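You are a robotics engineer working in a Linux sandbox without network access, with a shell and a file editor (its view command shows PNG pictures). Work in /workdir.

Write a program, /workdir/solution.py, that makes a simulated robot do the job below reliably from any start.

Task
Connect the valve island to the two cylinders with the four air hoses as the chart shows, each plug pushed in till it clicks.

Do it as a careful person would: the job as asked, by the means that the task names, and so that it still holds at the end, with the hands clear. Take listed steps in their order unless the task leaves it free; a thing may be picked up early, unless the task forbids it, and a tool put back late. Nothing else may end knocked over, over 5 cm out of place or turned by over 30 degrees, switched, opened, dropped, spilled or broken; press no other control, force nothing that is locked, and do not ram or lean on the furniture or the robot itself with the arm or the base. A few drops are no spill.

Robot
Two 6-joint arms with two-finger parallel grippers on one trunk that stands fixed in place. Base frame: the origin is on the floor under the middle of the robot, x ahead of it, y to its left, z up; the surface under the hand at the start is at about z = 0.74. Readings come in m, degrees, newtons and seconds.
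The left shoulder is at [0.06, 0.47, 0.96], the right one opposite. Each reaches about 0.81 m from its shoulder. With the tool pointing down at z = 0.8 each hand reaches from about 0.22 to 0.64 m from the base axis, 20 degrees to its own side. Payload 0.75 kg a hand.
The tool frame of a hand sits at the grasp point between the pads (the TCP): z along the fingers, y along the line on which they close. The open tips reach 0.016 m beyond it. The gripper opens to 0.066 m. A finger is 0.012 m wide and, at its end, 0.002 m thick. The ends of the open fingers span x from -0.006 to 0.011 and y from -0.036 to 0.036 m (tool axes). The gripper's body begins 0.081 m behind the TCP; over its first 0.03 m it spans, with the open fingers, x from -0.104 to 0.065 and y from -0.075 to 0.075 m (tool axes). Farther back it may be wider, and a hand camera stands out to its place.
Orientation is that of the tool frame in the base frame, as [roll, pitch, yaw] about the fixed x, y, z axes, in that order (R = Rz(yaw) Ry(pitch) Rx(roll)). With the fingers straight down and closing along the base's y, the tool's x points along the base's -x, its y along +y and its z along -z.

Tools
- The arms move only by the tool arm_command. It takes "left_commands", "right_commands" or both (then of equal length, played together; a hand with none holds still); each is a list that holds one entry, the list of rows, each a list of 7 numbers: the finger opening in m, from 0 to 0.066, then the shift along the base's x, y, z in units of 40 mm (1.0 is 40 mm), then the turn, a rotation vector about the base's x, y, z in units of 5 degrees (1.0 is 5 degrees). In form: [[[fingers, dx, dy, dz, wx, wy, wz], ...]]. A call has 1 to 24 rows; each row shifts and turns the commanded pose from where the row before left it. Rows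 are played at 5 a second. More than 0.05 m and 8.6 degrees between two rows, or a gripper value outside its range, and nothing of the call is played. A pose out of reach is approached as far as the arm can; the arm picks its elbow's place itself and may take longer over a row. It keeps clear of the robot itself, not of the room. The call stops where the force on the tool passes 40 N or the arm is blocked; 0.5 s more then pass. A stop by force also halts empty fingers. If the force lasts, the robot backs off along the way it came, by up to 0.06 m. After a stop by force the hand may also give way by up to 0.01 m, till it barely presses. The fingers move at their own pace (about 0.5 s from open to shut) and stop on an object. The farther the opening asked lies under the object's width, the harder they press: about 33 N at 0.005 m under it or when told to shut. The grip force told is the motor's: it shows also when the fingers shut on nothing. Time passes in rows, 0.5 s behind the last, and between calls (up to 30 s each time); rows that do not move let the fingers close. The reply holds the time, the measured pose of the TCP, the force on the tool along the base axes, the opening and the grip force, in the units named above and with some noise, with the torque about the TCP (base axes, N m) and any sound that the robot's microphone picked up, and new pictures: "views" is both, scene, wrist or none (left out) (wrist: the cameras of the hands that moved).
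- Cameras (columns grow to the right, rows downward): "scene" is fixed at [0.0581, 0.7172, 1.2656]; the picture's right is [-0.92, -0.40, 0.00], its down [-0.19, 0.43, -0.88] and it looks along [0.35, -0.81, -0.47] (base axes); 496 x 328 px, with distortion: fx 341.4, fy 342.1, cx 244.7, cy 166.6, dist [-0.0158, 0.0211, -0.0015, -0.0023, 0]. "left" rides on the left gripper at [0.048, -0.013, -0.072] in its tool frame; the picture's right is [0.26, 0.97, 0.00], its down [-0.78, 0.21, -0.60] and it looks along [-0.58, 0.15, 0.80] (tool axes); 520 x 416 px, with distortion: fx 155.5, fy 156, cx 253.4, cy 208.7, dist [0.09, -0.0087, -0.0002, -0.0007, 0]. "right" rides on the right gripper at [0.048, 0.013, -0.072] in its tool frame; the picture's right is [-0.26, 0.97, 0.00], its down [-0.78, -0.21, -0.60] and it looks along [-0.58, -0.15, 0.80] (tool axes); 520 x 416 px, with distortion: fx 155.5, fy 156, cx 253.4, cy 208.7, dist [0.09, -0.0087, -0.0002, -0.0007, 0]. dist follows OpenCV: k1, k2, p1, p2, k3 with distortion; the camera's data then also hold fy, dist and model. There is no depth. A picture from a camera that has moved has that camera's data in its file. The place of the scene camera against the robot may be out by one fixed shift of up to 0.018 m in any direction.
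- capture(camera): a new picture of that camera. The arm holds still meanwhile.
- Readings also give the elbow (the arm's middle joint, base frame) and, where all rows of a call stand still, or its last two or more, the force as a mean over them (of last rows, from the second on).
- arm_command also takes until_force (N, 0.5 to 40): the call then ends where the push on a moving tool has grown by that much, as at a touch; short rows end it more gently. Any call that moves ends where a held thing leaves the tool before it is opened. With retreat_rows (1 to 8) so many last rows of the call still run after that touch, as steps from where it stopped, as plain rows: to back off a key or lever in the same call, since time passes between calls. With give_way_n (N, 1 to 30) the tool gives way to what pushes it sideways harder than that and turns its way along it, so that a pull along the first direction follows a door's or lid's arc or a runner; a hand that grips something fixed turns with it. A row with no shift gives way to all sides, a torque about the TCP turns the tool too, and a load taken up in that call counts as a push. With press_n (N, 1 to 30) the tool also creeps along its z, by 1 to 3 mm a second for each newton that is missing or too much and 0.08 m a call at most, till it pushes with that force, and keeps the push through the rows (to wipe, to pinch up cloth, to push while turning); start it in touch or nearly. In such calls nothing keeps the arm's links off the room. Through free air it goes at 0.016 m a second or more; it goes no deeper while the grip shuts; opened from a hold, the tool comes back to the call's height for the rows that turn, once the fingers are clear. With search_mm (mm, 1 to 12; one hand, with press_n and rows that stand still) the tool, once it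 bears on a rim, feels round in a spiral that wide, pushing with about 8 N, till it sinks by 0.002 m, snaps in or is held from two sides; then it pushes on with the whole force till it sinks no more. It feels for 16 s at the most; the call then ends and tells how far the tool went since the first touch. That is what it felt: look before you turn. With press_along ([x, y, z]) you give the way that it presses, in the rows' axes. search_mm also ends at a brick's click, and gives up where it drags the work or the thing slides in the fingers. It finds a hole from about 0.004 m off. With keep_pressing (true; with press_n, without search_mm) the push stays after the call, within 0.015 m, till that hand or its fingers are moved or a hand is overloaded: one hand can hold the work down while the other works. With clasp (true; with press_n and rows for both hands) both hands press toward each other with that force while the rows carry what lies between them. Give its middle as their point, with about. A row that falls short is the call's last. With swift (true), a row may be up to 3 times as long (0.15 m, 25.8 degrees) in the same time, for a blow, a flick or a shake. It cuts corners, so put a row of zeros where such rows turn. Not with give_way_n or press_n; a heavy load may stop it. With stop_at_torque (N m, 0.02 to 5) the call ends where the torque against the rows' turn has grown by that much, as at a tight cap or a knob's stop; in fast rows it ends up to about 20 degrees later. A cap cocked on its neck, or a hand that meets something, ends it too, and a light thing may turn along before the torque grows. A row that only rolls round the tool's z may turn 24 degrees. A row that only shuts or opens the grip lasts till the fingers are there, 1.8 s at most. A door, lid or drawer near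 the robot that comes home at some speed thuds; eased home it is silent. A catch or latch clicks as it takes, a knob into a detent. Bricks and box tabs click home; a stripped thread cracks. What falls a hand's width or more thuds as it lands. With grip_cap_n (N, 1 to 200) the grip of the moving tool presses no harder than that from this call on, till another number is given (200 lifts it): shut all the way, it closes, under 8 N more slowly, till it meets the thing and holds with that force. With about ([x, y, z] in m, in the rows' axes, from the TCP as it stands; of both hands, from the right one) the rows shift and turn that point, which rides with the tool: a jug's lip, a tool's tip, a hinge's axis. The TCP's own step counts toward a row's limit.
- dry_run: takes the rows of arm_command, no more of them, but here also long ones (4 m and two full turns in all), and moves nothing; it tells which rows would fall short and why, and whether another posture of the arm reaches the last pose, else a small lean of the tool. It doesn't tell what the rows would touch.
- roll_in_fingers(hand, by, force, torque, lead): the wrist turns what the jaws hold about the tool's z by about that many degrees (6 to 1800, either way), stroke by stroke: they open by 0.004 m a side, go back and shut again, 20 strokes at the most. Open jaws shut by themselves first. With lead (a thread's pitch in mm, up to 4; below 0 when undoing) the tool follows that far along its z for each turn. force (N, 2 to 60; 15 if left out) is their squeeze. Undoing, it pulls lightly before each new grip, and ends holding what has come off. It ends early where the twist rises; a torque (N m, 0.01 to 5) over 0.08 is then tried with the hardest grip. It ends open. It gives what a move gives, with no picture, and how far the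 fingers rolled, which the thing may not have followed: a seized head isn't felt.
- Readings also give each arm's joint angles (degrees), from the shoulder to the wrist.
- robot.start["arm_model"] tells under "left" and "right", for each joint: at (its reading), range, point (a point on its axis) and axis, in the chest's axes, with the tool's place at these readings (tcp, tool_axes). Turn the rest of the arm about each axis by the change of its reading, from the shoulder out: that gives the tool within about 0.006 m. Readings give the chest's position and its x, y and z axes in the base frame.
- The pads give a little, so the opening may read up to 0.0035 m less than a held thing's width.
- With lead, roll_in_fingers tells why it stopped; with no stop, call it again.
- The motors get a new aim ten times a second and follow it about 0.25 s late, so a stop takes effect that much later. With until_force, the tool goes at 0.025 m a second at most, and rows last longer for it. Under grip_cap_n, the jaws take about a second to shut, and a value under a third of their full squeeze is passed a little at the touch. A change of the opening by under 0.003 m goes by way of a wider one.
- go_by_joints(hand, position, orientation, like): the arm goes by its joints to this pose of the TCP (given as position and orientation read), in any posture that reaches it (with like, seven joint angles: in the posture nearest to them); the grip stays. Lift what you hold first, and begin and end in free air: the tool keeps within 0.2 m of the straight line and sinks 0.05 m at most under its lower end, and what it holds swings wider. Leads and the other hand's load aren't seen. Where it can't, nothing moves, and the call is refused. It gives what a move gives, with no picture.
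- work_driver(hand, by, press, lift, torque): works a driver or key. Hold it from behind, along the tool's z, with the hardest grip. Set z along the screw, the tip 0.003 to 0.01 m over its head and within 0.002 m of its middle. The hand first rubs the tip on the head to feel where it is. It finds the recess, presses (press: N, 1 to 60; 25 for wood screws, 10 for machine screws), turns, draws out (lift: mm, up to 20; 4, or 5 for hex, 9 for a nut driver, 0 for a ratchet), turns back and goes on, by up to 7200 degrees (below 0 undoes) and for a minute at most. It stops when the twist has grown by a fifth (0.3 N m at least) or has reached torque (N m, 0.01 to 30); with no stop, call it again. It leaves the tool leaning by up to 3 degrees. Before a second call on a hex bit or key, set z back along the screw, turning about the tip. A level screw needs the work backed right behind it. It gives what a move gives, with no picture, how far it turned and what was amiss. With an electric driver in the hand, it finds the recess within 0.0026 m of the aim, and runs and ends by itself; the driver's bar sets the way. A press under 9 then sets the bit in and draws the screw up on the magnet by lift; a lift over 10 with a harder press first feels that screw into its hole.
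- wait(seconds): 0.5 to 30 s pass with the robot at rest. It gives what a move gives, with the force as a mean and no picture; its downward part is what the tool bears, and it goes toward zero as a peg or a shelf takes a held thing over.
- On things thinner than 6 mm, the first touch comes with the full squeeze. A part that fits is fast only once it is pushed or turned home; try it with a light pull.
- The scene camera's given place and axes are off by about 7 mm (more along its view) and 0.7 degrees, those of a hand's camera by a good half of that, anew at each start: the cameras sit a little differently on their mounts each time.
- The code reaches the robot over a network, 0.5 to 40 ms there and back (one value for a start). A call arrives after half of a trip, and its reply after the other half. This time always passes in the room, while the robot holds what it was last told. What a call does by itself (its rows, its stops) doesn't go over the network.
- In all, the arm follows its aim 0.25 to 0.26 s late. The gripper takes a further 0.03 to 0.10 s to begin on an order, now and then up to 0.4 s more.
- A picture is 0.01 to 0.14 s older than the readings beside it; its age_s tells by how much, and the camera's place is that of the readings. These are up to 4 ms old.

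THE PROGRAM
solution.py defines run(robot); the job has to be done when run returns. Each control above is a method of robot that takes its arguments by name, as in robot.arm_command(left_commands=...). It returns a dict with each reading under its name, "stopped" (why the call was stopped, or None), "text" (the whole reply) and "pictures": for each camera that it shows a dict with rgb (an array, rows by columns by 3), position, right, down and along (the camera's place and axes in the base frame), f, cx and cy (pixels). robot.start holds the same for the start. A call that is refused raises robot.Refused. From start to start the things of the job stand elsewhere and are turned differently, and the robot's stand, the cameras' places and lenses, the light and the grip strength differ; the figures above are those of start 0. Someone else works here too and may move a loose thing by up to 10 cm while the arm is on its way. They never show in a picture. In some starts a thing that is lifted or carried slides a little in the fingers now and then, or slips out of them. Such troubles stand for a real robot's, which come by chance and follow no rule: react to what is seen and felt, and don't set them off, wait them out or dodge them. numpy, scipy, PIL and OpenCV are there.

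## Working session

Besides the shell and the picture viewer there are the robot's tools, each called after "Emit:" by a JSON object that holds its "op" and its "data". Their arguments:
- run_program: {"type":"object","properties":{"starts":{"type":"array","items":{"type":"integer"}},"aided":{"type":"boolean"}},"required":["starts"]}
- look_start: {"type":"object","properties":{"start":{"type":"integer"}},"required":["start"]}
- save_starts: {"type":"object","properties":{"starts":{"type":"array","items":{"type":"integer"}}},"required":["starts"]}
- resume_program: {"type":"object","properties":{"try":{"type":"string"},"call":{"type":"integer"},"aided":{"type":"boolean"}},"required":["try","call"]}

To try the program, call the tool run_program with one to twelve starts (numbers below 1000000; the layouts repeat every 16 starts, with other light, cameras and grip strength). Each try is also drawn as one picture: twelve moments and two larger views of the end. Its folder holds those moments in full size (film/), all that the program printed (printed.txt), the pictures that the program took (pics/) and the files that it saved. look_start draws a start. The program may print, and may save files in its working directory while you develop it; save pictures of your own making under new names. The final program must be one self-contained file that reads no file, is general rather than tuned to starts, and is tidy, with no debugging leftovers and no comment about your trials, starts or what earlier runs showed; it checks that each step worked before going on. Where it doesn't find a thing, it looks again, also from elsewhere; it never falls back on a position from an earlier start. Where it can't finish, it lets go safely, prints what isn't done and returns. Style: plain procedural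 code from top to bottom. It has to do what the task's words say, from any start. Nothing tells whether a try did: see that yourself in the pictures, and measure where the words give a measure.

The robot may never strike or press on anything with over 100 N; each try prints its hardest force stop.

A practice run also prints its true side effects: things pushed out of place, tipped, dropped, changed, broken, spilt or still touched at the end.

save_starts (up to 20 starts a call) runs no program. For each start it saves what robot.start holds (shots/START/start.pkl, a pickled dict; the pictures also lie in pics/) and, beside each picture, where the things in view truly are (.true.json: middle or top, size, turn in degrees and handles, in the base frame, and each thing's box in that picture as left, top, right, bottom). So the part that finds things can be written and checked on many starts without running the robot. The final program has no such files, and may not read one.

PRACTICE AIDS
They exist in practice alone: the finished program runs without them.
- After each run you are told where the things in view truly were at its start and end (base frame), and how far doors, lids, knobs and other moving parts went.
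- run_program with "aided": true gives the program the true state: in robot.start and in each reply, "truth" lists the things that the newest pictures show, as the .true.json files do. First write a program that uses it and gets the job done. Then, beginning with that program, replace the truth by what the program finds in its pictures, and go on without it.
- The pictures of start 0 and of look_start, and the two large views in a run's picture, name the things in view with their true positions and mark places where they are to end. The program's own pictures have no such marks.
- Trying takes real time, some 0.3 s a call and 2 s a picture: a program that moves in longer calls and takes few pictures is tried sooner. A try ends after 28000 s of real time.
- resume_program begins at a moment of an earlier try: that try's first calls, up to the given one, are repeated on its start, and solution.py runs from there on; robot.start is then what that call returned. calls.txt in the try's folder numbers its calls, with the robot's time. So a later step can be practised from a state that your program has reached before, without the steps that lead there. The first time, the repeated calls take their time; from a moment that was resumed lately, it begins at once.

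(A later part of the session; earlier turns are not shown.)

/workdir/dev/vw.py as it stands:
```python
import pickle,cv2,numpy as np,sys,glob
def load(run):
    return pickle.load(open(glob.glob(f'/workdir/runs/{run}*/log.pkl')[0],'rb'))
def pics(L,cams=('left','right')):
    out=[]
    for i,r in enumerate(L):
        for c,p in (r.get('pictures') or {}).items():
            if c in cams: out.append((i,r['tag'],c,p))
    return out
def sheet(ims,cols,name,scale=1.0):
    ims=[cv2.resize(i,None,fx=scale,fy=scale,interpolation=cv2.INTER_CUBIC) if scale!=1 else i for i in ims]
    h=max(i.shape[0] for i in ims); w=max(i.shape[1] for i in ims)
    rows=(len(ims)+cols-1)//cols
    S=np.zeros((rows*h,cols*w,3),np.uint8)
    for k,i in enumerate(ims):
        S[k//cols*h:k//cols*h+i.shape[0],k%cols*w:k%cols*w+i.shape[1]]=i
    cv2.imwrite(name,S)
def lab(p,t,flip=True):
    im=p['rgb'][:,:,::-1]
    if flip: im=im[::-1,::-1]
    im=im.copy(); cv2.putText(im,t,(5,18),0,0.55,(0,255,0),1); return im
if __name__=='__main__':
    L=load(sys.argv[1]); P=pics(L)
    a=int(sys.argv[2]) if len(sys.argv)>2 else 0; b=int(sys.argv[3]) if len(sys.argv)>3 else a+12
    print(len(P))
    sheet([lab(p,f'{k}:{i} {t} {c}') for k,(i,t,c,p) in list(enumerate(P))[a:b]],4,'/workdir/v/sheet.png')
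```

Emit:
{"op": "run_program", "data": {"starts": [1000,1001,1002,1003,1004,1005,1006,1007,1008,1009,1012,1014]}}

```text
start 1000: the program ran to its end; ended at 763 s after 529 calls; force stops 0; side effects: none; picture: runs/040_start1000/film.png
truly, at the start (base frame, m): blue hose middle [0.412, 0.061, 0.746]; hose plug middle [0.377, 0.348, 0.748], turned 10.0 degrees; hose plug middle [0.424, -0.228, 0.748], turned 179.0 degrees; yellow hose middle [0.382, 0.085, 0.745]; hose plug middle [0.412, 0.372, 0.748], turned 0.0 degrees; hose plug middle [0.309, -0.196, 0.748], turned 163.0 degrees; blue hose middle [0.348, 0.124, 0.746]; hose plug middle [0.317, 0.412, 0.748], turned 6.0 degrees; hose plug middle [0.384, -0.164, 0.748], turned -171.0 degrees; yellow hose middle [0.248, 0.021, 0.744]; hose plug middle [0.231, 0.311, 0.748], turned 3.0 degrees; hose plug middle [0.265, -0.268, 0.748], turned -177.0 degrees
truly, at the end (base frame, m): blue hose middle [0.345, 0.028, 0.76]; hose plug middle [0.455, 0.116, 0.788], turned -91.0 degrees; hose plug middle [0.455, -0.13, 0.788], turned -89.0 degrees; yellow hose middle [0.344, 0.174, 0.763]; hose plug middle [0.455, 0.38, 0.788], turned -90.0 degrees; hose plug middle [0.455, -0.016, 0.788], turned -90.0 degrees; blue hose middle [0.311, 0.129, 0.761]; hose plug middle [0.455, 0.23, 0.788], turned 166.0 degrees; hose plug middle [0.455, 0.024, 0.788], turned -88.0 degrees; yellow hose middle [0.332, -0.102, 0.764]; hose plug middle [0.455, 0.076, 0.788], turned -91.0 degrees; hose plug middle [0.455, -0.28, 0.788], turned -90.0 degrees
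Setback: the plug sat badly in the fingers
All eight plugs have clicked in.

start 1001: the program ran to its end; ended at 666 s after 433 calls; force stops 0; side effects: none; picture: runs/040_start1001/film.png
truly, at the start (base frame, m): blue hose middle [0.456, -0.017, 0.745]; hose plug middle [0.501, 0.268, 0.748], turned 1.0 degrees; hose plug middle [0.393, -0.3, 0.748], turned 169.0 degrees; yellow hose middle [0.423, 0.16, 0.745]; hose plug middle [0.479, 0.444, 0.748], turned -7.0 degrees; hose plug middle [0.383, -0.127, 0.748], turned 179.0 degrees; blue hose middle [0.426, 0.048, 0.746]; hose plug middle [0.442, 0.337, 0.748], turned -5.0 degrees; hose plug middle [0.441, -0.241, 0.748], turned -180.0 degrees; yellow hose middle [0.309, 0.097, 0.744]; hose plug middle [0.3, 0.387, 0.748], turned 2.0 degrees; hose plug middle [0.318, -0.193, 0.748], turned -178.0 degrees
truly, at the end (base frame, m): blue hose middle [0.367, -0.019, 0.761]; hose plug middle [0.505, 0.116, 0.788], turned -90.0 degrees; hose plug middle [0.505, -0.13, 0.788], turned -89.0 degrees; yellow hose middle [0.394, 0.179, 0.766]; hose plug middle [0.505, 0.38, 0.788], turned -90.0 degrees; hose plug middle [0.505, -0.016, 0.788], turned -90.0 degrees; blue hose middle [0.361, 0.134, 0.762]; hose plug middle [0.505, 0.23, 0.788], turned -91.0 degrees; hose plug middle [0.504, 0.024, 0.788], turned -90.0 degrees; yellow hose middle [0.381, -0.103, 0.771]; hose plug middle [0.505, 0.076, 0.788], turned -90.0 degrees; hose plug middle [0.505, -0.28, 0.788], turned -90.0 degrees
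Setback: the plug sat badly in the fingers
All eight plugs have clicked in.

start 1002: the program ran to its end; ended at 824 s after 563 calls; force stops 1, the hardest at 40 N; side effects: none; picture: runs/040_start1002/film.png
truly, at the start (base frame, m): blue hose middle [0.447, -0.05, 0.744]; hose plug middle [0.444, 0.24, 0.748], turned 0.0 degrees; hose plug middle [0.449, -0.34, 0.748], turned -180.0 degrees; yellow hose middle [0.482, 0.174, 0.744]; hose plug middle [0.479, 0.464, 0.748], turned 1.0 degrees; hose plug middle [0.486, -0.116, 0.748], turned -179.0 degrees; blue hose middle [0.35, 0.02, 0.745]; hose plug middle [0.262, 0.289, 0.748], turned 33.0 degrees; hose plug middle [0.371, -0.267, 0.748], turned -178.0 degrees; yellow hose middle [0.337, 0.092, 0.744]; hose plug middle [0.367, 0.381, 0.748], turned -6.0 degrees; hose plug middle [0.311, -0.197, 0.748], turned 175.0 degrees
truly, at the end (base frame, m): blue hose middle [0.365, -0.002, 0.761]; hose plug middle [0.505, 0.116, 0.788], turned -90.0 degrees; hose plug middle [0.505, -0.13, 0.788], turned -90.0 degrees; yellow hose middle [0.397, 0.19, 0.761]; hose plug middle [0.505, 0.38, 0.788], turned -90.0 degrees; hose plug middle [0.505, -0.016, 0.788], turned -90.0 degrees; blue hose middle [0.361, 0.127, 0.763]; hose plug middle [0.505, 0.23, 0.788], turned -91.0 degrees; hose plug middle [0.503, 0.024, 0.788], turned -90.0 degrees; yellow hose middle [0.381, -0.103, 0.767]; hose plug middle [0.505, 0.076, 0.788], turned -89.0 degrees; hose plug middle [0.505, -0.28, 0.788], turned -90.0 degrees
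Setback: the plug sat badly in the fingers
All eight plugs have clicked in.

start 1003: the program ran to its end; ended at 690 s after 455 calls; force stops 0; side effects: none; picture: runs/040_start1003/film.png
truly, at the start (base frame, m): blue hose middle [0.458, -0.168, 0.744]; hose plug middle [0.444, 0.122, 0.748], turned 1.0 degrees; hose plug middle [0.476, -0.457, 0.748], turned -176.0 degrees; yellow hose middle [0.407, -0.037, 0.744]; hose plug middle [0.399, 0.252, 0.748], turned 2.0 degrees; hose plug middle [0.415, -0.327, 0.748], turned -178.0 degrees; blue hose middle [0.428, 0.057, 0.744]; hose plug middle [0.424, 0.347, 0.748], turned 1.0 degrees; hose plug middle [0.432, -0.233, 0.748], turned -179.0 degrees; yellow hose middle [0.293, 0.016, 0.744]; hose plug middle [0.307, 0.306, 0.748], turned -3.0 degrees; hose plug middle [0.278, -0.273, 0.748], turned 177.0 degrees
truly, at the end (base frame, m): blue hose middle [0.366, -0.116, 0.76]; hose plug middle [0.505, -0.23, 0.788], turned -89.0 degrees; yellow hose middle [0.394, 0.08, 0.765]; hose plug middle [0.505, 0.28, 0.788], turned -90.0 degrees; hose plug middle [0.505, -0.116, 0.788], turned -90.0 degrees; blue hose middle [0.362, 0.026, 0.763]; hose plug middle [0.505, 0.13, 0.788], turned -90.0 degrees; hose plug middle [0.505, -0.076, 0.788], turned -90.0 degrees; yellow hose middle [0.38, -0.201, 0.769]; hose plug middle [0.504, -0.024, 0.788], turned -91.0 degrees; hose plug middle [0.505, -0.38, 0.788], turned -90.0 degrees
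All eight plugs have clicked in.

start 1004: the program ran to its end; ended at 805 s after 540 calls; force stops 0; side effects: none; picture: runs/040_start1004/film.png
truly, at the start (base frame, m): blue hose middle [0.416, 0.0, 0.744]; hose plug middle [0.399, 0.29, 0.748], turned 3.0 degrees; hose plug middle [0.433, -0.289, 0.748], turned -177.0 degrees; yellow hose middle [0.341, -0.084, 0.745]; hose plug middle [0.28, 0.199, 0.748], turned 13.0 degrees; hose plug middle [0.399, -0.367, 0.748], turned -164.0 degrees; blue hose middle [0.348, 0.01, 0.745]; hose plug middle [0.305, 0.296, 0.748], turned 19.0 degrees; hose plug middle [0.372, -0.277, 0.755], turned 176.0 degrees; yellow hose middle [0.248, 0.02, 0.744]; hose plug middle [0.234, 0.31, 0.748], turned 3.0 degrees; hose plug middle [0.263, -0.27, 0.748], turned -177.0 degrees; air line chart middle [0.732, -0.046, 0.898], turned -100.0 degrees
truly, at the end (base frame, m): blue hose middle [0.315, -0.059, 0.761]; hose plug middle [0.455, 0.066, 0.788], turned -90.0 degrees; hose plug middle [0.455, -0.18, 0.788], turned -90.0 degrees; yellow hose middle [0.343, 0.128, 0.769]; hose plug middle [0.455, 0.33, 0.788], turned -89.0 degrees; blue hose middle [0.312, 0.079, 0.764]; hose plug middle [0.455, 0.18, 0.788], turned -91.0 degrees; yellow hose middle [0.33, -0.15, 0.77]; hose plug middle [0.455, 0.026, 0.788], turned -90.0 degrees; hose plug middle [0.455, -0.33, 0.788], turned 78.0 degrees
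Setback: the plug sat badly in the fingers
Setback: the plug slipped out of the fingers
All eight plugs have clicked in.

start 1005: the program ran to its end; ended at 733 s after 486 calls; force stops 0; side effects: none; picture: runs/040_start1005/film.png
truly, at the start (base frame, m): blue hose middle [0.459, -0.063, 0.745]; hose plug middle [0.403, 0.219, 0.748], turned 24.0 degrees; hose plug middle [0.475, -0.352, 0.748], turned -177.0 degrees; yellow hose middle [0.439, 0.039, 0.744]; hose plug middle [0.459, 0.329, 0.748], turned -2.0 degrees; hose plug middle [0.427, -0.251, 0.748], turned 178.0 degrees; blue hose middle [0.38, -0.095, 0.744]; hose plug middle [0.329, 0.191, 0.748], turned 10.0 degrees; hose plug middle [0.43, -0.38, 0.748], turned -170.0 degrees; yellow hose middle [0.307, -0.015, 0.744]; hose plug middle [0.303, 0.275, 0.748], turned 1.0 degrees; hose plug middle [0.311, -0.305, 0.748], turned -179.0 degrees
truly, at the end (base frame, m): blue hose middle [0.397, -0.083, 0.762]; hose plug middle [0.505, 0.016, 0.788], turned -91.0 degrees; hose plug middle [0.505, -0.231, 0.788], turned -89.0 degrees; yellow hose middle [0.394, 0.075, 0.763]; hose plug middle [0.505, 0.28, 0.788], turned -90.0 degrees; hose plug middle [0.505, -0.116, 0.788], turned -90.0 degrees; blue hose middle [0.362, 0.025, 0.761]; hose plug middle [0.505, 0.13, 0.788], turned -91.0 degrees; hose plug middle [0.505, -0.076, 0.788], turned -90.0 degrees; yellow hose middle [0.382, -0.203, 0.764]; hose plug middle [0.504, -0.024, 0.788], turned -91.0 degrees; hose plug middle [0.505, -0.38, 0.788], turned -90.0 degrees
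All eight plugs have clicked in.

start 1006: the program ran to its end; ended at 876 s after 598 calls; force stops 2, the hardest at 40 N; side effects: none; picture: runs/040_start1006/film.png
truly, at the start (base frame, m): blue hose middle [0.397, -0.151, 0.747]; hose plug middle [0.434, 0.137, 0.748], turned -3.0 degrees; hose plug middle [0.373, -0.44, 0.748], turned 177.0 degrees; yellow hose middle [0.372, -0.03, 0.744]; hose plug middle [0.419, 0.256, 0.748], turned -5.0 degrees; hose plug middle [0.342, -0.317, 0.748], turned -178.0 degrees; blue hose middle [0.382, -0.167, 0.745]; hose plug middle [0.371, 0.121, 0.748], turned -6.0 degrees; hose plug middle [0.411, -0.456, 0.748], turned -179.0 degrees; yellow hose middle [0.27, -0.12, 0.744]; hose plug middle [0.263, 0.17, 0.748], turned 2.0 degrees; hose plug middle [0.278, -0.41, 0.748], turned -178.0 degrees
truly, at the end (base frame, m): blue hose middle [0.317, -0.161, 0.76]; hose plug middle [0.455, -0.034, 0.788], turned -89.0 degrees; hose plug middle [0.455, -0.28, 0.788], turned -89.0 degrees; yellow hose middle [0.341, 0.027, 0.763]; hose plug middle [0.455, 0.229, 0.788], turned -89.0 degrees; hose plug middle [0.455, -0.166, 0.788], turned -91.0 degrees; blue hose middle [0.328, 0.02, 0.762]; hose plug middle [0.455, 0.08, 0.788], turned -91.0 degrees; hose plug middle [0.455, -0.126, 0.788], turned -89.0 degrees; yellow hose middle [0.33, -0.252, 0.769]; hose plug middle [0.455, -0.074, 0.788], turned -90.0 degrees; hose plug middle [0.454, -0.43, 0.788], turned -91.0 degrees
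Setback: the plug sat badly in the fingers
All eight plugs have clicked in.

start 1007: the program ran to its end; ended at 946 s after 681 calls; force stops 0; side effects: none; picture: runs/040_start1007/film.png
truly, at the start (base frame, m): blue hose middle [0.4, -0.089, 0.744]; hose plug middle [0.399, 0.201, 0.748], turned 0.0 degrees; hose plug middle [0.402, -0.38, 0.748], turned -180.0 degrees; yellow hose middle [0.368, 0.074, 0.744]; hose plug middle [0.399, 0.362, 0.748], turned -6.0 degrees; hose plug middle [0.337, -0.214, 0.748], turned 174.0 degrees; blue hose middle [0.281, -0.083, 0.744]; hose plug middle [0.282, 0.207, 0.748], turned 0.0 degrees; hose plug middle [0.282, -0.373, 0.748], turned -179.0 degrees; yellow hose middle [0.284, 0.105, 0.746]; hose plug middle [0.238, 0.383, 0.748], turned -1.0 degrees; hose plug middle [0.434, -0.127, 0.748], turned -132.0 degrees
truly, at the end (base frame, m): blue hose middle [0.316, -0.063, 0.76]; hose plug middle [0.455, 0.066, 0.788], turned -90.0 degrees; hose plug middle [0.455, -0.18, 0.788], turned -89.0 degrees; yellow hose middle [0.335, -0.136, 0.77]; hose plug middle [0.455, 0.026, 0.788], turned -90.0 degrees; hose plug middle [0.455, -0.33, 0.788], turned -90.0 degrees; blue hose middle [0.313, 0.078, 0.762]; hose plug middle [0.455, 0.18, 0.788], turned -90.0 degrees; hose plug middle [0.455, -0.026, 0.788], turned -90.0 degrees; yellow hose middle [0.344, 0.132, 0.772]; hose plug middle [0.455, 0.33, 0.787], turned -89.0 degrees; hose plug middle [0.455, -0.066, 0.788], turned -90.0 degrees
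Setback: the plug sat badly in the fingers
Setback: the plug slipped out of the fingers
Setback: the plug slipped out of the fingers
All eight plugs have clicked in.

start 1008: the program ran to its end; ended at 727 s after 538 calls; force stops 0; side effects: none; picture: runs/040_start1008/film.png
truly, at the start (base frame, m): blue hose middle [0.418, -0.058, 0.744]; hose plug middle [0.418, 0.232, 0.748], turned 0.0 degrees; hose plug middle [0.417, -0.348, 0.748], turned 180.0 degrees; yellow hose middle [0.346, 0.045, 0.748]; hose plug middle [0.324, 0.318, 0.748], turned 20.0 degrees; hose plug middle [0.222, -0.194, 0.748], turned 133.0 degrees; blue hose middle [0.355, -0.09, 0.746]; hose plug middle [0.286, 0.19, 0.748], turned 21.0 degrees; hose plug middle [0.37, -0.377, 0.748], turned 171.0 degrees; yellow hose middle [0.301, -0.003, 0.744]; hose plug middle [0.384, 0.274, 0.748], turned -14.0 degrees; hose plug middle [0.26, -0.285, 0.748], turned -176.0 degrees; air line chart middle [0.726, 0.056, 0.898], turned -97.0 degrees
truly, at the end (base frame, m): blue hose middle [0.315, -0.051, 0.761]; hose plug middle [0.455, 0.066, 0.788], turned -90.0 degrees; hose plug middle [0.455, -0.18, 0.788], turned -90.0 degrees; yellow hose middle [0.344, 0.131, 0.772]; hose plug middle [0.455, 0.33, 0.788], turned -90.0 degrees; hose plug middle [0.455, -0.066, 0.788], turned -91.0 degrees; blue hose middle [0.312, 0.08, 0.765]; hose plug middle [0.455, 0.18, 0.788], turned -91.0 degrees; hose plug middle [0.455, -0.026, 0.788], turned -91.0 degrees; yellow hose middle [0.331, -0.153, 0.767]; hose plug middle [0.455, 0.026, 0.788], turned -90.0 degrees; hose plug middle [0.455, -0.33, 0.788], turned -90.0 degrees
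All eight plugs have clicked in.

start 1009: the program ran to its end; ended at 730 s after 485 calls; force stops 0; side effects: none; picture: runs/040_start1009/film.png
truly, at the start (base frame, m): blue hose middle [0.411, -0.099, 0.744]; hose plug middle [0.41, 0.19, 0.748], turned -5.0 degrees; hose plug middle [0.432, -0.388, 0.748], turned -175.0 degrees; yellow hose middle [0.374, 0.083, 0.744]; hose plug middle [0.394, 0.372, 0.748], turned -5.0 degrees; hose plug middle [0.357, -0.206, 0.748], turned 176.0 degrees; blue hose middle [0.311, 0.024, 0.744]; hose plug middle [0.302, 0.313, 0.748], turned 2.0 degrees; hose plug middle [0.32, -0.266, 0.748], turned -178.0 degrees; yellow hose middle [0.258, 0.041, 0.744]; hose plug middle [0.238, 0.33, 0.748], turned 4.0 degrees; hose plug middle [0.277, -0.249, 0.748], turned -176.0 degrees; air line chart middle [0.732, -0.072, 0.898], turned -91.0 degrees
truly, at the end (base frame, m): blue hose middle [0.315, -0.061, 0.76]; hose plug middle [0.455, 0.066, 0.788], turned -90.0 degrees; yellow hose middle [0.344, 0.13, 0.766]; hose plug middle [0.455, 0.33, 0.788], turned -90.0 degrees; hose plug middle [0.455, -0.066, 0.788], turned -90.0 degrees; blue hose middle [0.312, 0.077, 0.763]; hose plug middle [0.455, 0.18, 0.788], turned -91.0 degrees; hose plug middle [0.455, -0.026, 0.788], turned -90.0 degrees; yellow hose middle [0.33, -0.15, 0.77]; hose plug middle [0.455, 0.026, 0.788], turned -90.0 degrees; hose plug middle [0.455, -0.33, 0.788], turned -93.0 degrees
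Setback: the plug sat badly in the fingers
All eight plugs have clicked in.

start 1012: the program ran to its end; ended at 825 s after 558 calls; force stops 0; side effects: none; picture: runs/040_start1012/film.png
truly, at the start (base frame, m): blue hose middle [0.424, 0.092, 0.744]; hose plug middle [0.426, 0.382, 0.748], turned 0.0 degrees; hose plug middle [0.422, -0.198, 0.748], turned 180.0 degrees; yellow hose middle [0.321, 0.075, 0.745]; hose plug middle [0.337, 0.362, 0.748], turned -1.0 degrees; hose plug middle [0.237, -0.194, 0.748], turned 147.0 degrees; blue hose middle [0.392, -0.043, 0.744]; hose plug middle [0.374, 0.246, 0.748], turned 3.0 degrees; hose plug middle [0.409, -0.333, 0.748], turned -177.0 degrees; yellow hose middle [0.319, -0.023, 0.744]; hose plug middle [0.281, 0.265, 0.748], turned 7.0 degrees; hose plug middle [0.367, -0.309, 0.748], turned -172.0 degrees; air line chart middle [0.727, -0.099, 0.898], turned -79.0 degrees
truly, at the end (base frame, m): blue hose middle [0.316, -0.066, 0.761]; hose plug middle [0.455, 0.066, 0.788], turned -90.0 degrees; hose plug middle [0.455, -0.18, 0.788], turned -89.0 degrees; yellow hose middle [0.331, -0.148, 0.77]; hose plug middle [0.455, 0.026, 0.788], turned -90.0 degrees; hose plug middle [0.455, -0.33, 0.788], turned -90.0 degrees; blue hose middle [0.312, 0.082, 0.763]; hose plug middle [0.455, 0.18, 0.788], turned -90.0 degrees; hose plug middle [0.455, -0.026, 0.788], turned -90.0 degrees; yellow hose middle [0.345, 0.128, 0.766]; hose plug middle [0.455, 0.33, 0.788], turned -90.0 degrees
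Setback: the plug slipped out of the fingers
Setback: the plug slipped out of the fingers
Setback: the plug slipped out of the fingers
Setback: the plug sat badly in the fingers
All eight plugs have clicked in.

start 1014: the program ran to its end; ended at 938 s after 663 calls; force stops 0; side effects: none; picture: runs/040_start1014/film.png
truly, at the start (base frame, m): blue hose middle [0.429, -0.027, 0.744]; hose plug middle [0.428, 0.263, 0.748], turned 0.0 degrees; hose plug middle [0.431, -0.317, 0.748], turned -180.0 degrees; yellow hose middle [0.354, 0.076, 0.744]; hose plug middle [0.367, 0.365, 0.748], turned -2.0 degrees; hose plug middle [0.342, -0.214, 0.748], turned 177.0 degrees; blue hose middle [0.321, -0.08, 0.744]; hose plug middle [0.314, 0.21, 0.748], turned 1.0 degrees; hose plug middle [0.328, -0.37, 0.748], turned -179.0 degrees; yellow hose middle [0.24, 0.099, 0.744]; hose plug middle [0.244, 0.389, 0.748], turned -1.0 degrees; hose plug middle [0.237, -0.191, 0.748], turned 179.0 degrees; air line chart middle [0.726, 0.107, 0.898], turned -91.0 degrees
truly, at the end (base frame, m): blue hose middle [0.32, 0.111, 0.763]; hose plug middle [0.455, 0.18, 0.788], turned -91.0 degrees; hose plug middle [0.455, -0.026, 0.788], turned -89.0 degrees; yellow hose middle [0.332, -0.149, 0.766]; hose plug middle [0.455, 0.026, 0.788], turned -90.0 degrees; hose plug middle [0.455, -0.33, 0.788], turned -90.0 degrees; blue hose middle [0.316, -0.055, 0.762]; hose plug middle [0.455, 0.066, 0.788], turned -90.0 degrees; hose plug middle [0.455, -0.18, 0.788], turned -90.0 degrees; yellow hose middle [0.344, 0.13, 0.766]; hose plug middle [0.455, 0.33, 0.788], turned -90.0 degrees; hose plug middle [0.455, -0.066, 0.788], turned -91.0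 degrees
Setback: the plug sat badly in the fingers
Setback: the plug sat badly in the fingers
All eight plugs have clicked in.
```

```bash
cd /workdir; ls runs/040_start1004 runs/040_start1004/film; ls runs/040_start1004/pics | tail -12; python -c "
import cv2;print(cv2.imread('runs/040_start1004/film.png').shape)"
```

```text
runs/040_start1004:
calls.txt
film
film.png
pics
printed.txt
solution.py

runs/040_start1004/film:
00_0s.png
01_34s.png
02_68s.png
03_93s.png
04_134s.png
05_191s.png
06_269s.png
07_372s.png
08_515s.png
09_603s.png
10_705s.png
11_805s.png
547_left.json
547_left.png
550_left.json
550_left.png
552_left.json
552_left.png
564_left.json
564_left.png
565_left.json
565_left.png
568_left.json
568_left.png
(1000, 1280, 3)
```

View /workdir/runs/040_start1004/film.png

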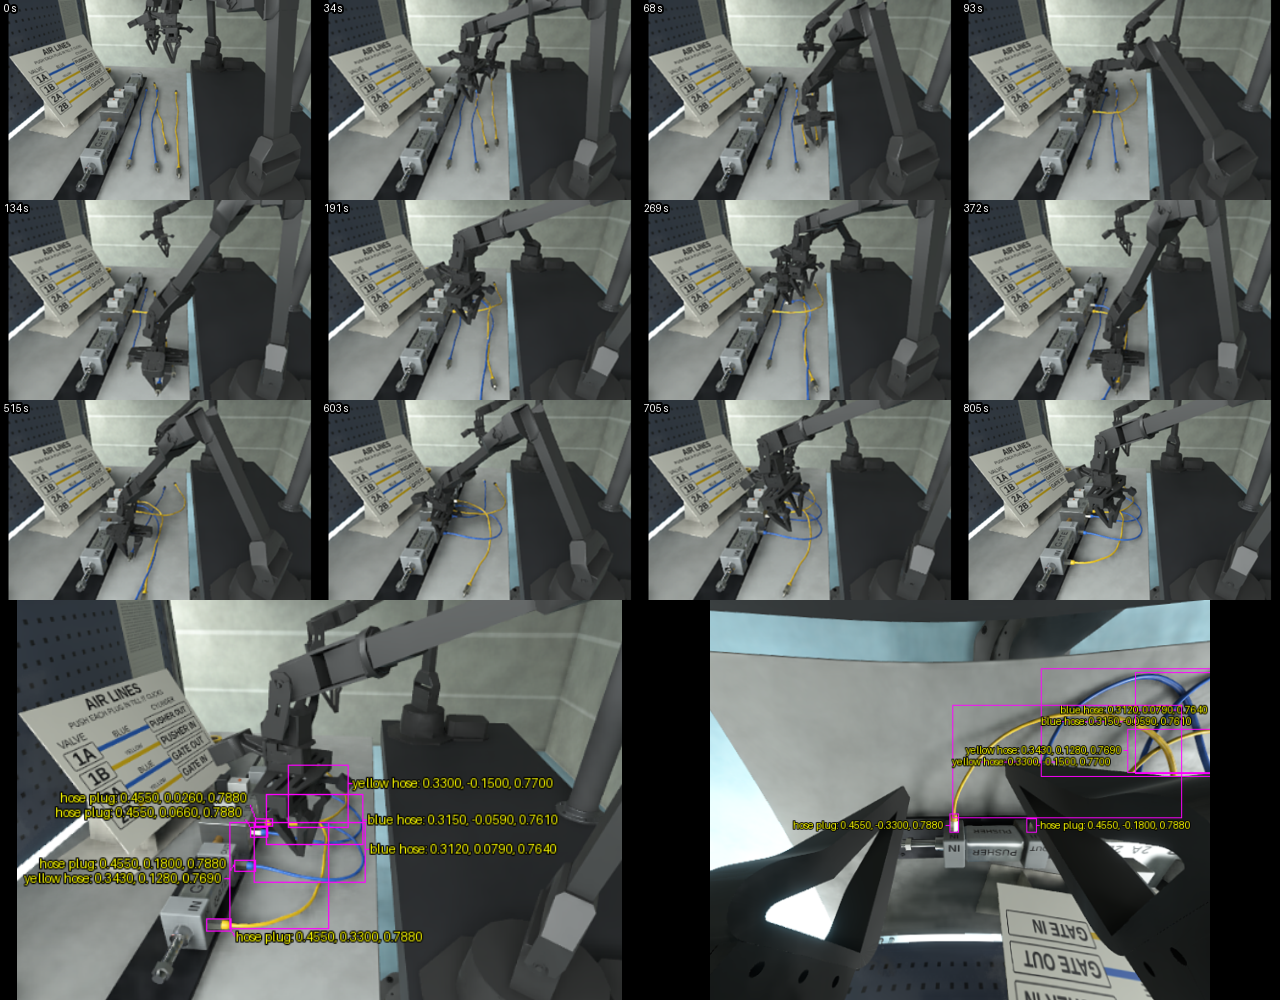

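```bash
cd /workdir; cat > /tmp/v.py <<'EOF'
import sys,glob,cv2,numpy as np
sys.path.insert(0,'/workdir/dev')
from vw import sheet
ims=[]
for s in sys.argv[2].split(','):
    l=sorted(glob.glob(f'/workdir/runs/{sys.argv[1]}_start{s}/pics/*_left.png'),key=lambda f:int(f.split('/')[-1].split('_')[0]))
    r=sorted(glob.glob(f'/workdir/runs/{sys.argv[1]}_start{s}/pics/*_right.png'),key=lambda f:int(f.split('/')[-1].split('_')[0]))
    for f in (l[-6],l[-1],r[-1]):
        im=cv2.imread(f)[::-1,::-1]; im=np.ascontiguousarray((255*(im/255.)**0.75).astype(np.uint8)[60:])
        cv2.putText(im,s+' '+f.split('/')[-1],(4,14),0,.45,(0,255,255),1); ims.append(im)
sheet(ims,3,'/workdir/v/a.png')
EOF
python /tmp/v.py 040 1003,1004,1009,1012
```

```text
(no output)
```

View /workdir/v/a.png

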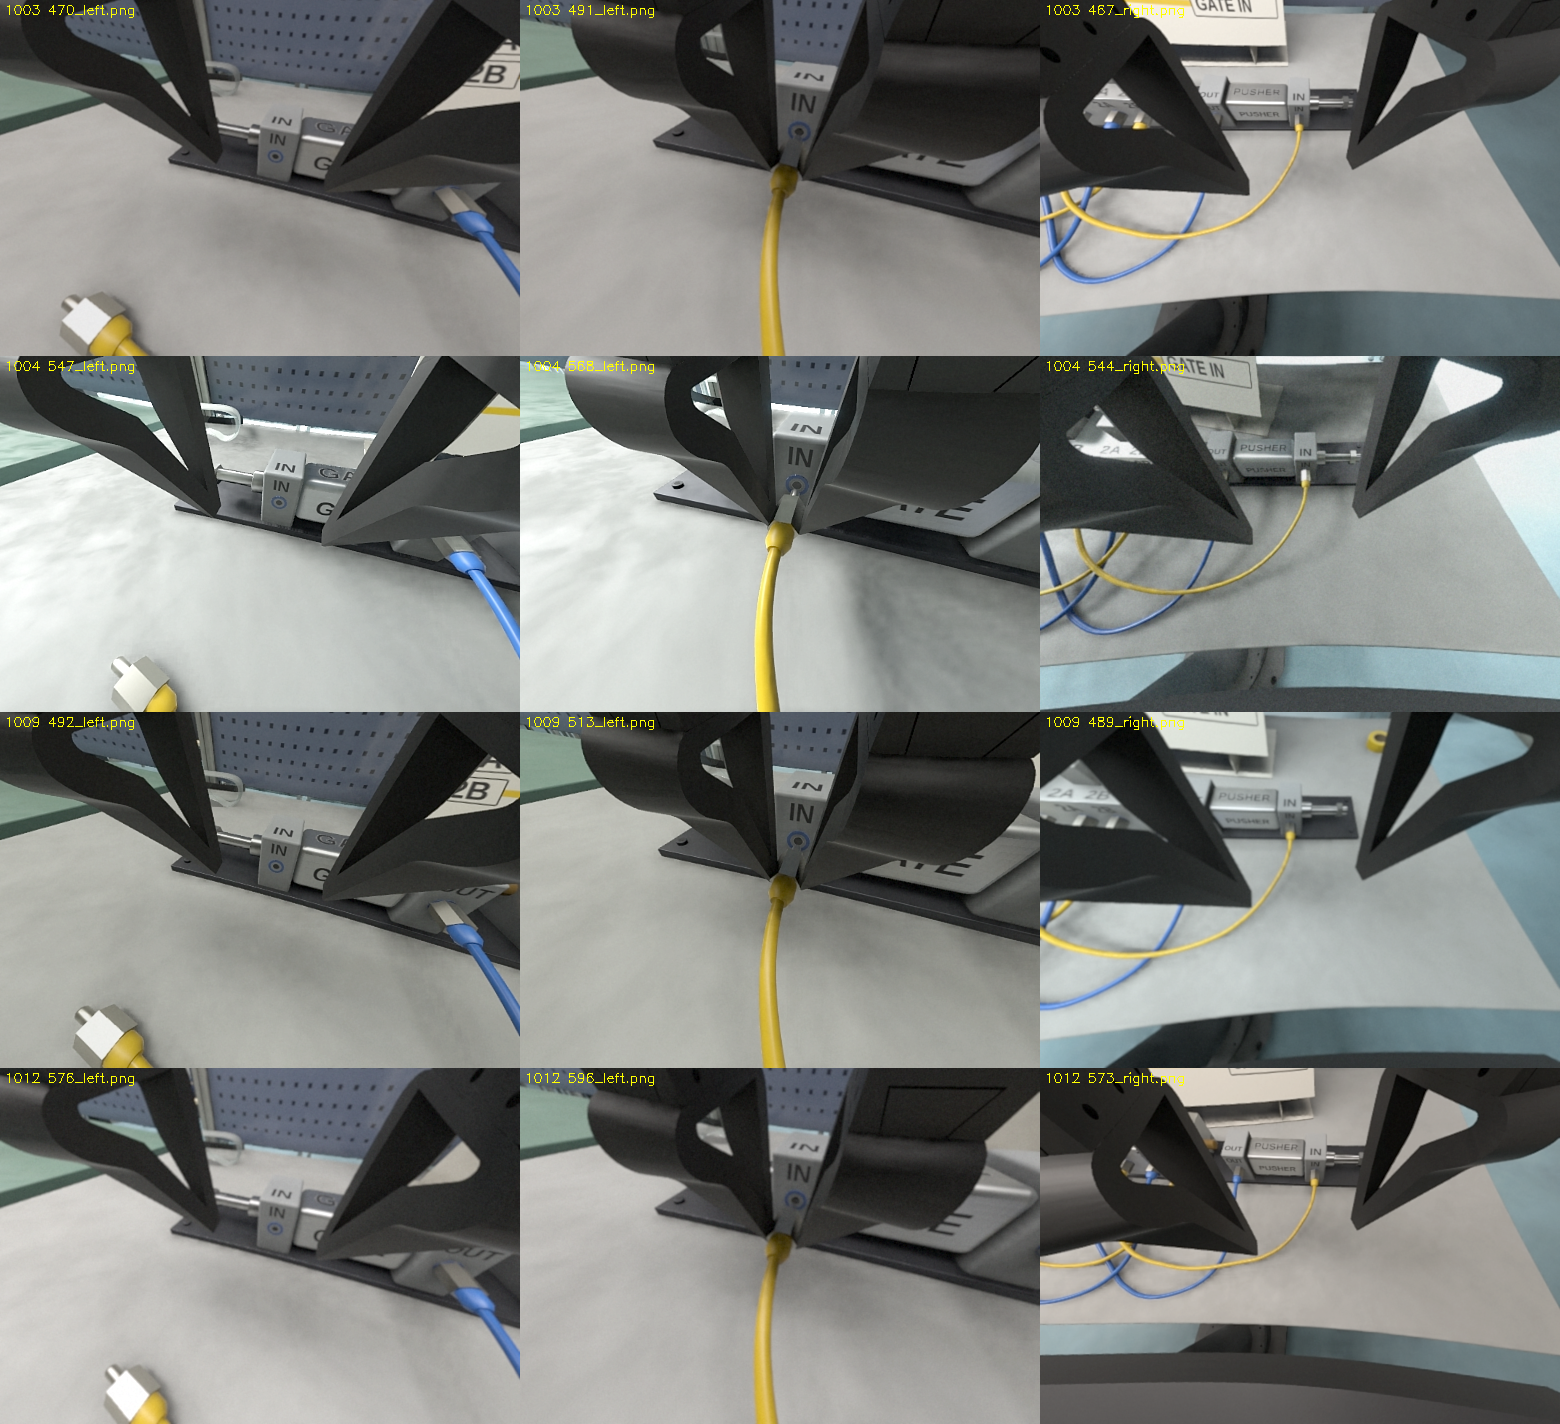

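```bash
cd /workdir; cmp solution.py dev/final_040.py; for s in 1003 1004 1009 1012; do tail -1 runs/040_start$s/calls.txt; done; cat > dev/inspect_end.py <<'EOF'
import numpy as np
def run(robot):
    seen = {}
    def note(r):
        for t in r.get("truth") or []:
            if t["name"] == "hose plug":
                seen[round(t["centre"][1], 2)] = np.round(t["centre"], 3).tolist()
    for hand, side in (("left", 1), ("right", -1)):
        for step in (-0.9, -0.9, -0.9, 0.9, 0.9, 0.9):
            note(robot.arm_command(**{hand + "_commands": [[[0.066, 0, side * step, 0, 0, 0, 0]] * 2]}, views="both"))
    print(len(seen), [seen[k] for k in sorted(seen)])
EOF
cp dev/inspect_end.py solution.py
```

```text
455 689.5 s arm_command
540 805.2 s arm_command
485 729.7 s arm_command
558 825.4 s arm_command
```

Emit:
{"op": "resume_program", "data": {"try": "040_start1004", "call": 540, "aided": true}}

```text
start 1004: the program ran to its end; ended at 817 s after 12 calls; force stops 0; side effects: none; picture: runs/041_start1004/film.png
truly, at the start (base frame, m): blue hose middle [0.416, 0.0, 0.744]; hose plug middle [0.399, 0.29, 0.748], turned 3.0 degrees; hose plug middle [0.433, -0.289, 0.748], turned -177.0 degrees; yellow hose middle [0.341, -0.084, 0.745]; hose plug middle [0.28, 0.199, 0.748], turned 13.0 degrees; hose plug middle [0.399, -0.367, 0.748], turned -164.0 degrees; blue hose middle [0.348, 0.01, 0.745]; hose plug middle [0.305, 0.296, 0.748], turned 19.0 degrees; hose plug middle [0.372, -0.277, 0.755], turned 176.0 degrees; yellow hose middle [0.248, 0.02, 0.744]; hose plug middle [0.234, 0.31, 0.748], turned 3.0 degrees; hose plug middle [0.263, -0.27, 0.748], turned -177.0 degrees; air line chart middle [0.732, -0.046, 0.898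], turned -100.0 degrees
truly, at the end (base frame, m): blue hose middle [0.315, -0.059, 0.761]; hose plug middle [0.455, 0.066, 0.788], turned -90.0 degrees; hose plug middle [0.455, -0.18, 0.788], turned -90.0 degrees; yellow hose middle [0.343, 0.128, 0.769]; hose plug middle [0.455, 0.33, 0.788], turned -89.0 degrees; blue hose middle [0.312, 0.079, 0.764]; hose plug middle [0.455, 0.18, 0.788], turned -91.0 degrees; yellow hose middle [0.33, -0.15, 0.77]; hose plug middle [0.455, -0.33, 0.788], turned 78.0 degrees
8 [[0.455, -0.33, 0.788], [0.455, -0.18, 0.788], [0.455, -0.066, 0.788], [0.455, -0.026, 0.788], [0.455, 0.026, 0.788], [0.455, 0.066, 0.788], [0.455, 0.18, 0.788], [0.455, 0.33, 0.788]]
```

Emit:
{"op": "resume_program", "data": {"try": "040_start1003", "call": 455, "aided": true}}

```text
start 1003: the program ran to its end; ended at 701 s after 12 calls; force stops 0; side effects: none; picture: runs/042_start1003/film.png
truly, at the start (base frame, m): blue hose middle [0.458, -0.168, 0.744]; hose plug middle [0.444, 0.122, 0.748], turned 1.0 degrees; hose plug middle [0.476, -0.457, 0.748], turned -176.0 degrees; yellow hose middle [0.407, -0.037, 0.744]; hose plug middle [0.399, 0.252, 0.748], turned 2.0 degrees; hose plug middle [0.415, -0.327, 0.748], turned -178.0 degrees; blue hose middle [0.428, 0.057, 0.744]; hose plug middle [0.424, 0.347, 0.748], turned 1.0 degrees; hose plug middle [0.432, -0.233, 0.748], turned -179.0 degrees; yellow hose middle [0.293, 0.016, 0.744]; hose plug middle [0.307, 0.306, 0.748], turned -3.0 degrees; hose plug middle [0.278, -0.273, 0.748], turned 177.0 degrees
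truly, at the end (base frame, m): blue hose middle [0.366, -0.116, 0.76]; hose plug middle [0.505, -0.23, 0.788], turned -89.0 degrees; yellow hose middle [0.394, 0.08, 0.765]; hose plug middle [0.505, 0.28, 0.788], turned -90.0 degrees; hose plug middle [0.505, -0.116, 0.788], turned -90.0 degrees; blue hose middle [0.362, 0.026, 0.763]; hose plug middle [0.505, -0.076, 0.788], turned -90.0 degrees; yellow hose middle [0.38, -0.201, 0.769]; hose plug middle [0.504, -0.024, 0.788], turned -91.0 degrees; hose plug middle [0.505, -0.38, 0.788], turned -90.0 degrees
8 [[0.505, -0.38, 0.788], [0.505, -0.23, 0.788], [0.505, -0.116, 0.788], [0.505, -0.076, 0.788], [0.504, -0.024, 0.788], [0.505, 0.016, 0.788], [0.505, 0.13, 0.788], [0.505, 0.28, 0.788]]
```

Emit:
{"op": "resume_program", "data": {"try": "040_start1009", "call": 485, "aided": true}}

```text
start 1009: the program ran to its end; ended at 741 s after 12 calls; force stops 0; side effects: none; picture: runs/043_start1009/film.png
truly, at the start (base frame, m): blue hose middle [0.411, -0.099, 0.744]; hose plug middle [0.41, 0.19, 0.748], turned -5.0 degrees; hose plug middle [0.432, -0.388, 0.748], turned -175.0 degrees; yellow hose middle [0.374, 0.083, 0.744]; hose plug middle [0.394, 0.372, 0.748], turned -5.0 degrees; hose plug middle [0.357, -0.206, 0.748], turned 176.0 degrees; blue hose middle [0.311, 0.024, 0.744]; hose plug middle [0.302, 0.313, 0.748], turned 2.0 degrees; hose plug middle [0.32, -0.266, 0.748], turned -178.0 degrees; yellow hose middle [0.258, 0.041, 0.744]; hose plug middle [0.238, 0.33, 0.748], turned 4.0 degrees; hose plug middle [0.277, -0.249, 0.748], turned -176.0 degrees; air line chart middle [0.732, -0.072, 0.898], turned -91.0 degrees
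truly, at the end (base frame, m): blue hose middle [0.315, -0.061, 0.76]; hose plug middle [0.455, 0.066, 0.788], turned -90.0 degrees; yellow hose middle [0.344, 0.13, 0.766]; hose plug middle [0.455, 0.33, 0.788], turned -90.0 degrees; hose plug middle [0.455, -0.066, 0.788], turned -90.0 degrees; blue hose middle [0.312, 0.077, 0.763]; hose plug middle [0.455, 0.18, 0.788], turned -91.0 degrees; hose plug middle [0.455, -0.026, 0.788], turned -90.0 degrees; yellow hose middle [0.33, -0.15, 0.77]; hose plug middle [0.455, 0.026, 0.788], turned -90.0 degrees; hose plug middle [0.455, -0.33, 0.788], turned -93.0 degrees
8 [[0.455, -0.33, 0.788], [0.455, -0.18, 0.788], [0.455, -0.066, 0.788], [0.455, -0.026, 0.788], [0.455, 0.026, 0.788], [0.455, 0.066, 0.788], [0.455, 0.18, 0.788], [0.455, 0.33, 0.788]]
```

Emit:
{"op": "resume_program", "data": {"try": "040_start1012", "call": 558, "aided": true}}

```text
start 1012: the program ran to its end; ended at 837 s after 12 calls; force stops 0; side effects: none; picture: runs/044_start1012/film.png
truly, at the start (base frame, m): blue hose middle [0.424, 0.092, 0.744]; hose plug middle [0.426, 0.382, 0.748], turned 0.0 degrees; hose plug middle [0.422, -0.198, 0.748], turned 180.0 degrees; yellow hose middle [0.321, 0.075, 0.745]; hose plug middle [0.337, 0.362, 0.748], turned -1.0 degrees; hose plug middle [0.237, -0.194, 0.748], turned 147.0 degrees; blue hose middle [0.392, -0.043, 0.744]; hose plug middle [0.374, 0.246, 0.748], turned 3.0 degrees; hose plug middle [0.409, -0.333, 0.748], turned -177.0 degrees; yellow hose middle [0.319, -0.023, 0.744]; hose plug middle [0.281, 0.265, 0.748], turned 7.0 degrees; hose plug middle [0.367, -0.309, 0.748], turned -172.0 degrees; air line chart middle [0.727, -0.099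, 0.898], turned -79.0 degrees
truly, at the end (base frame, m): blue hose middle [0.316, -0.066, 0.761]; hose plug middle [0.455, 0.066, 0.788], turned -90.0 degrees; hose plug middle [0.455, -0.18, 0.788], turned -89.0 degrees; yellow hose middle [0.331, -0.148, 0.77]; hose plug middle [0.455, 0.026, 0.788], turned -90.0 degrees; hose plug middle [0.455, -0.33, 0.788], turned -90.0 degrees; blue hose middle [0.312, 0.082, 0.763]; hose plug middle [0.455, -0.026, 0.788], turned -90.0 degrees; yellow hose middle [0.345, 0.128, 0.766]; hose plug middle [0.455, 0.33, 0.788], turned -90.0 degrees
8 [[0.455, -0.33, 0.788], [0.455, -0.18, 0.788], [0.455, -0.066, 0.788], [0.455, -0.026, 0.788], [0.455, 0.026, 0.788], [0.455, 0.066, 0.788], [0.455, 0.18, 0.788], [0.455, 0.33, 0.788]]
```

```bash
cd /workdir; cp dev/final_040.py solution.py; wc -l solution.py
```

```text
1347 solution.py
```

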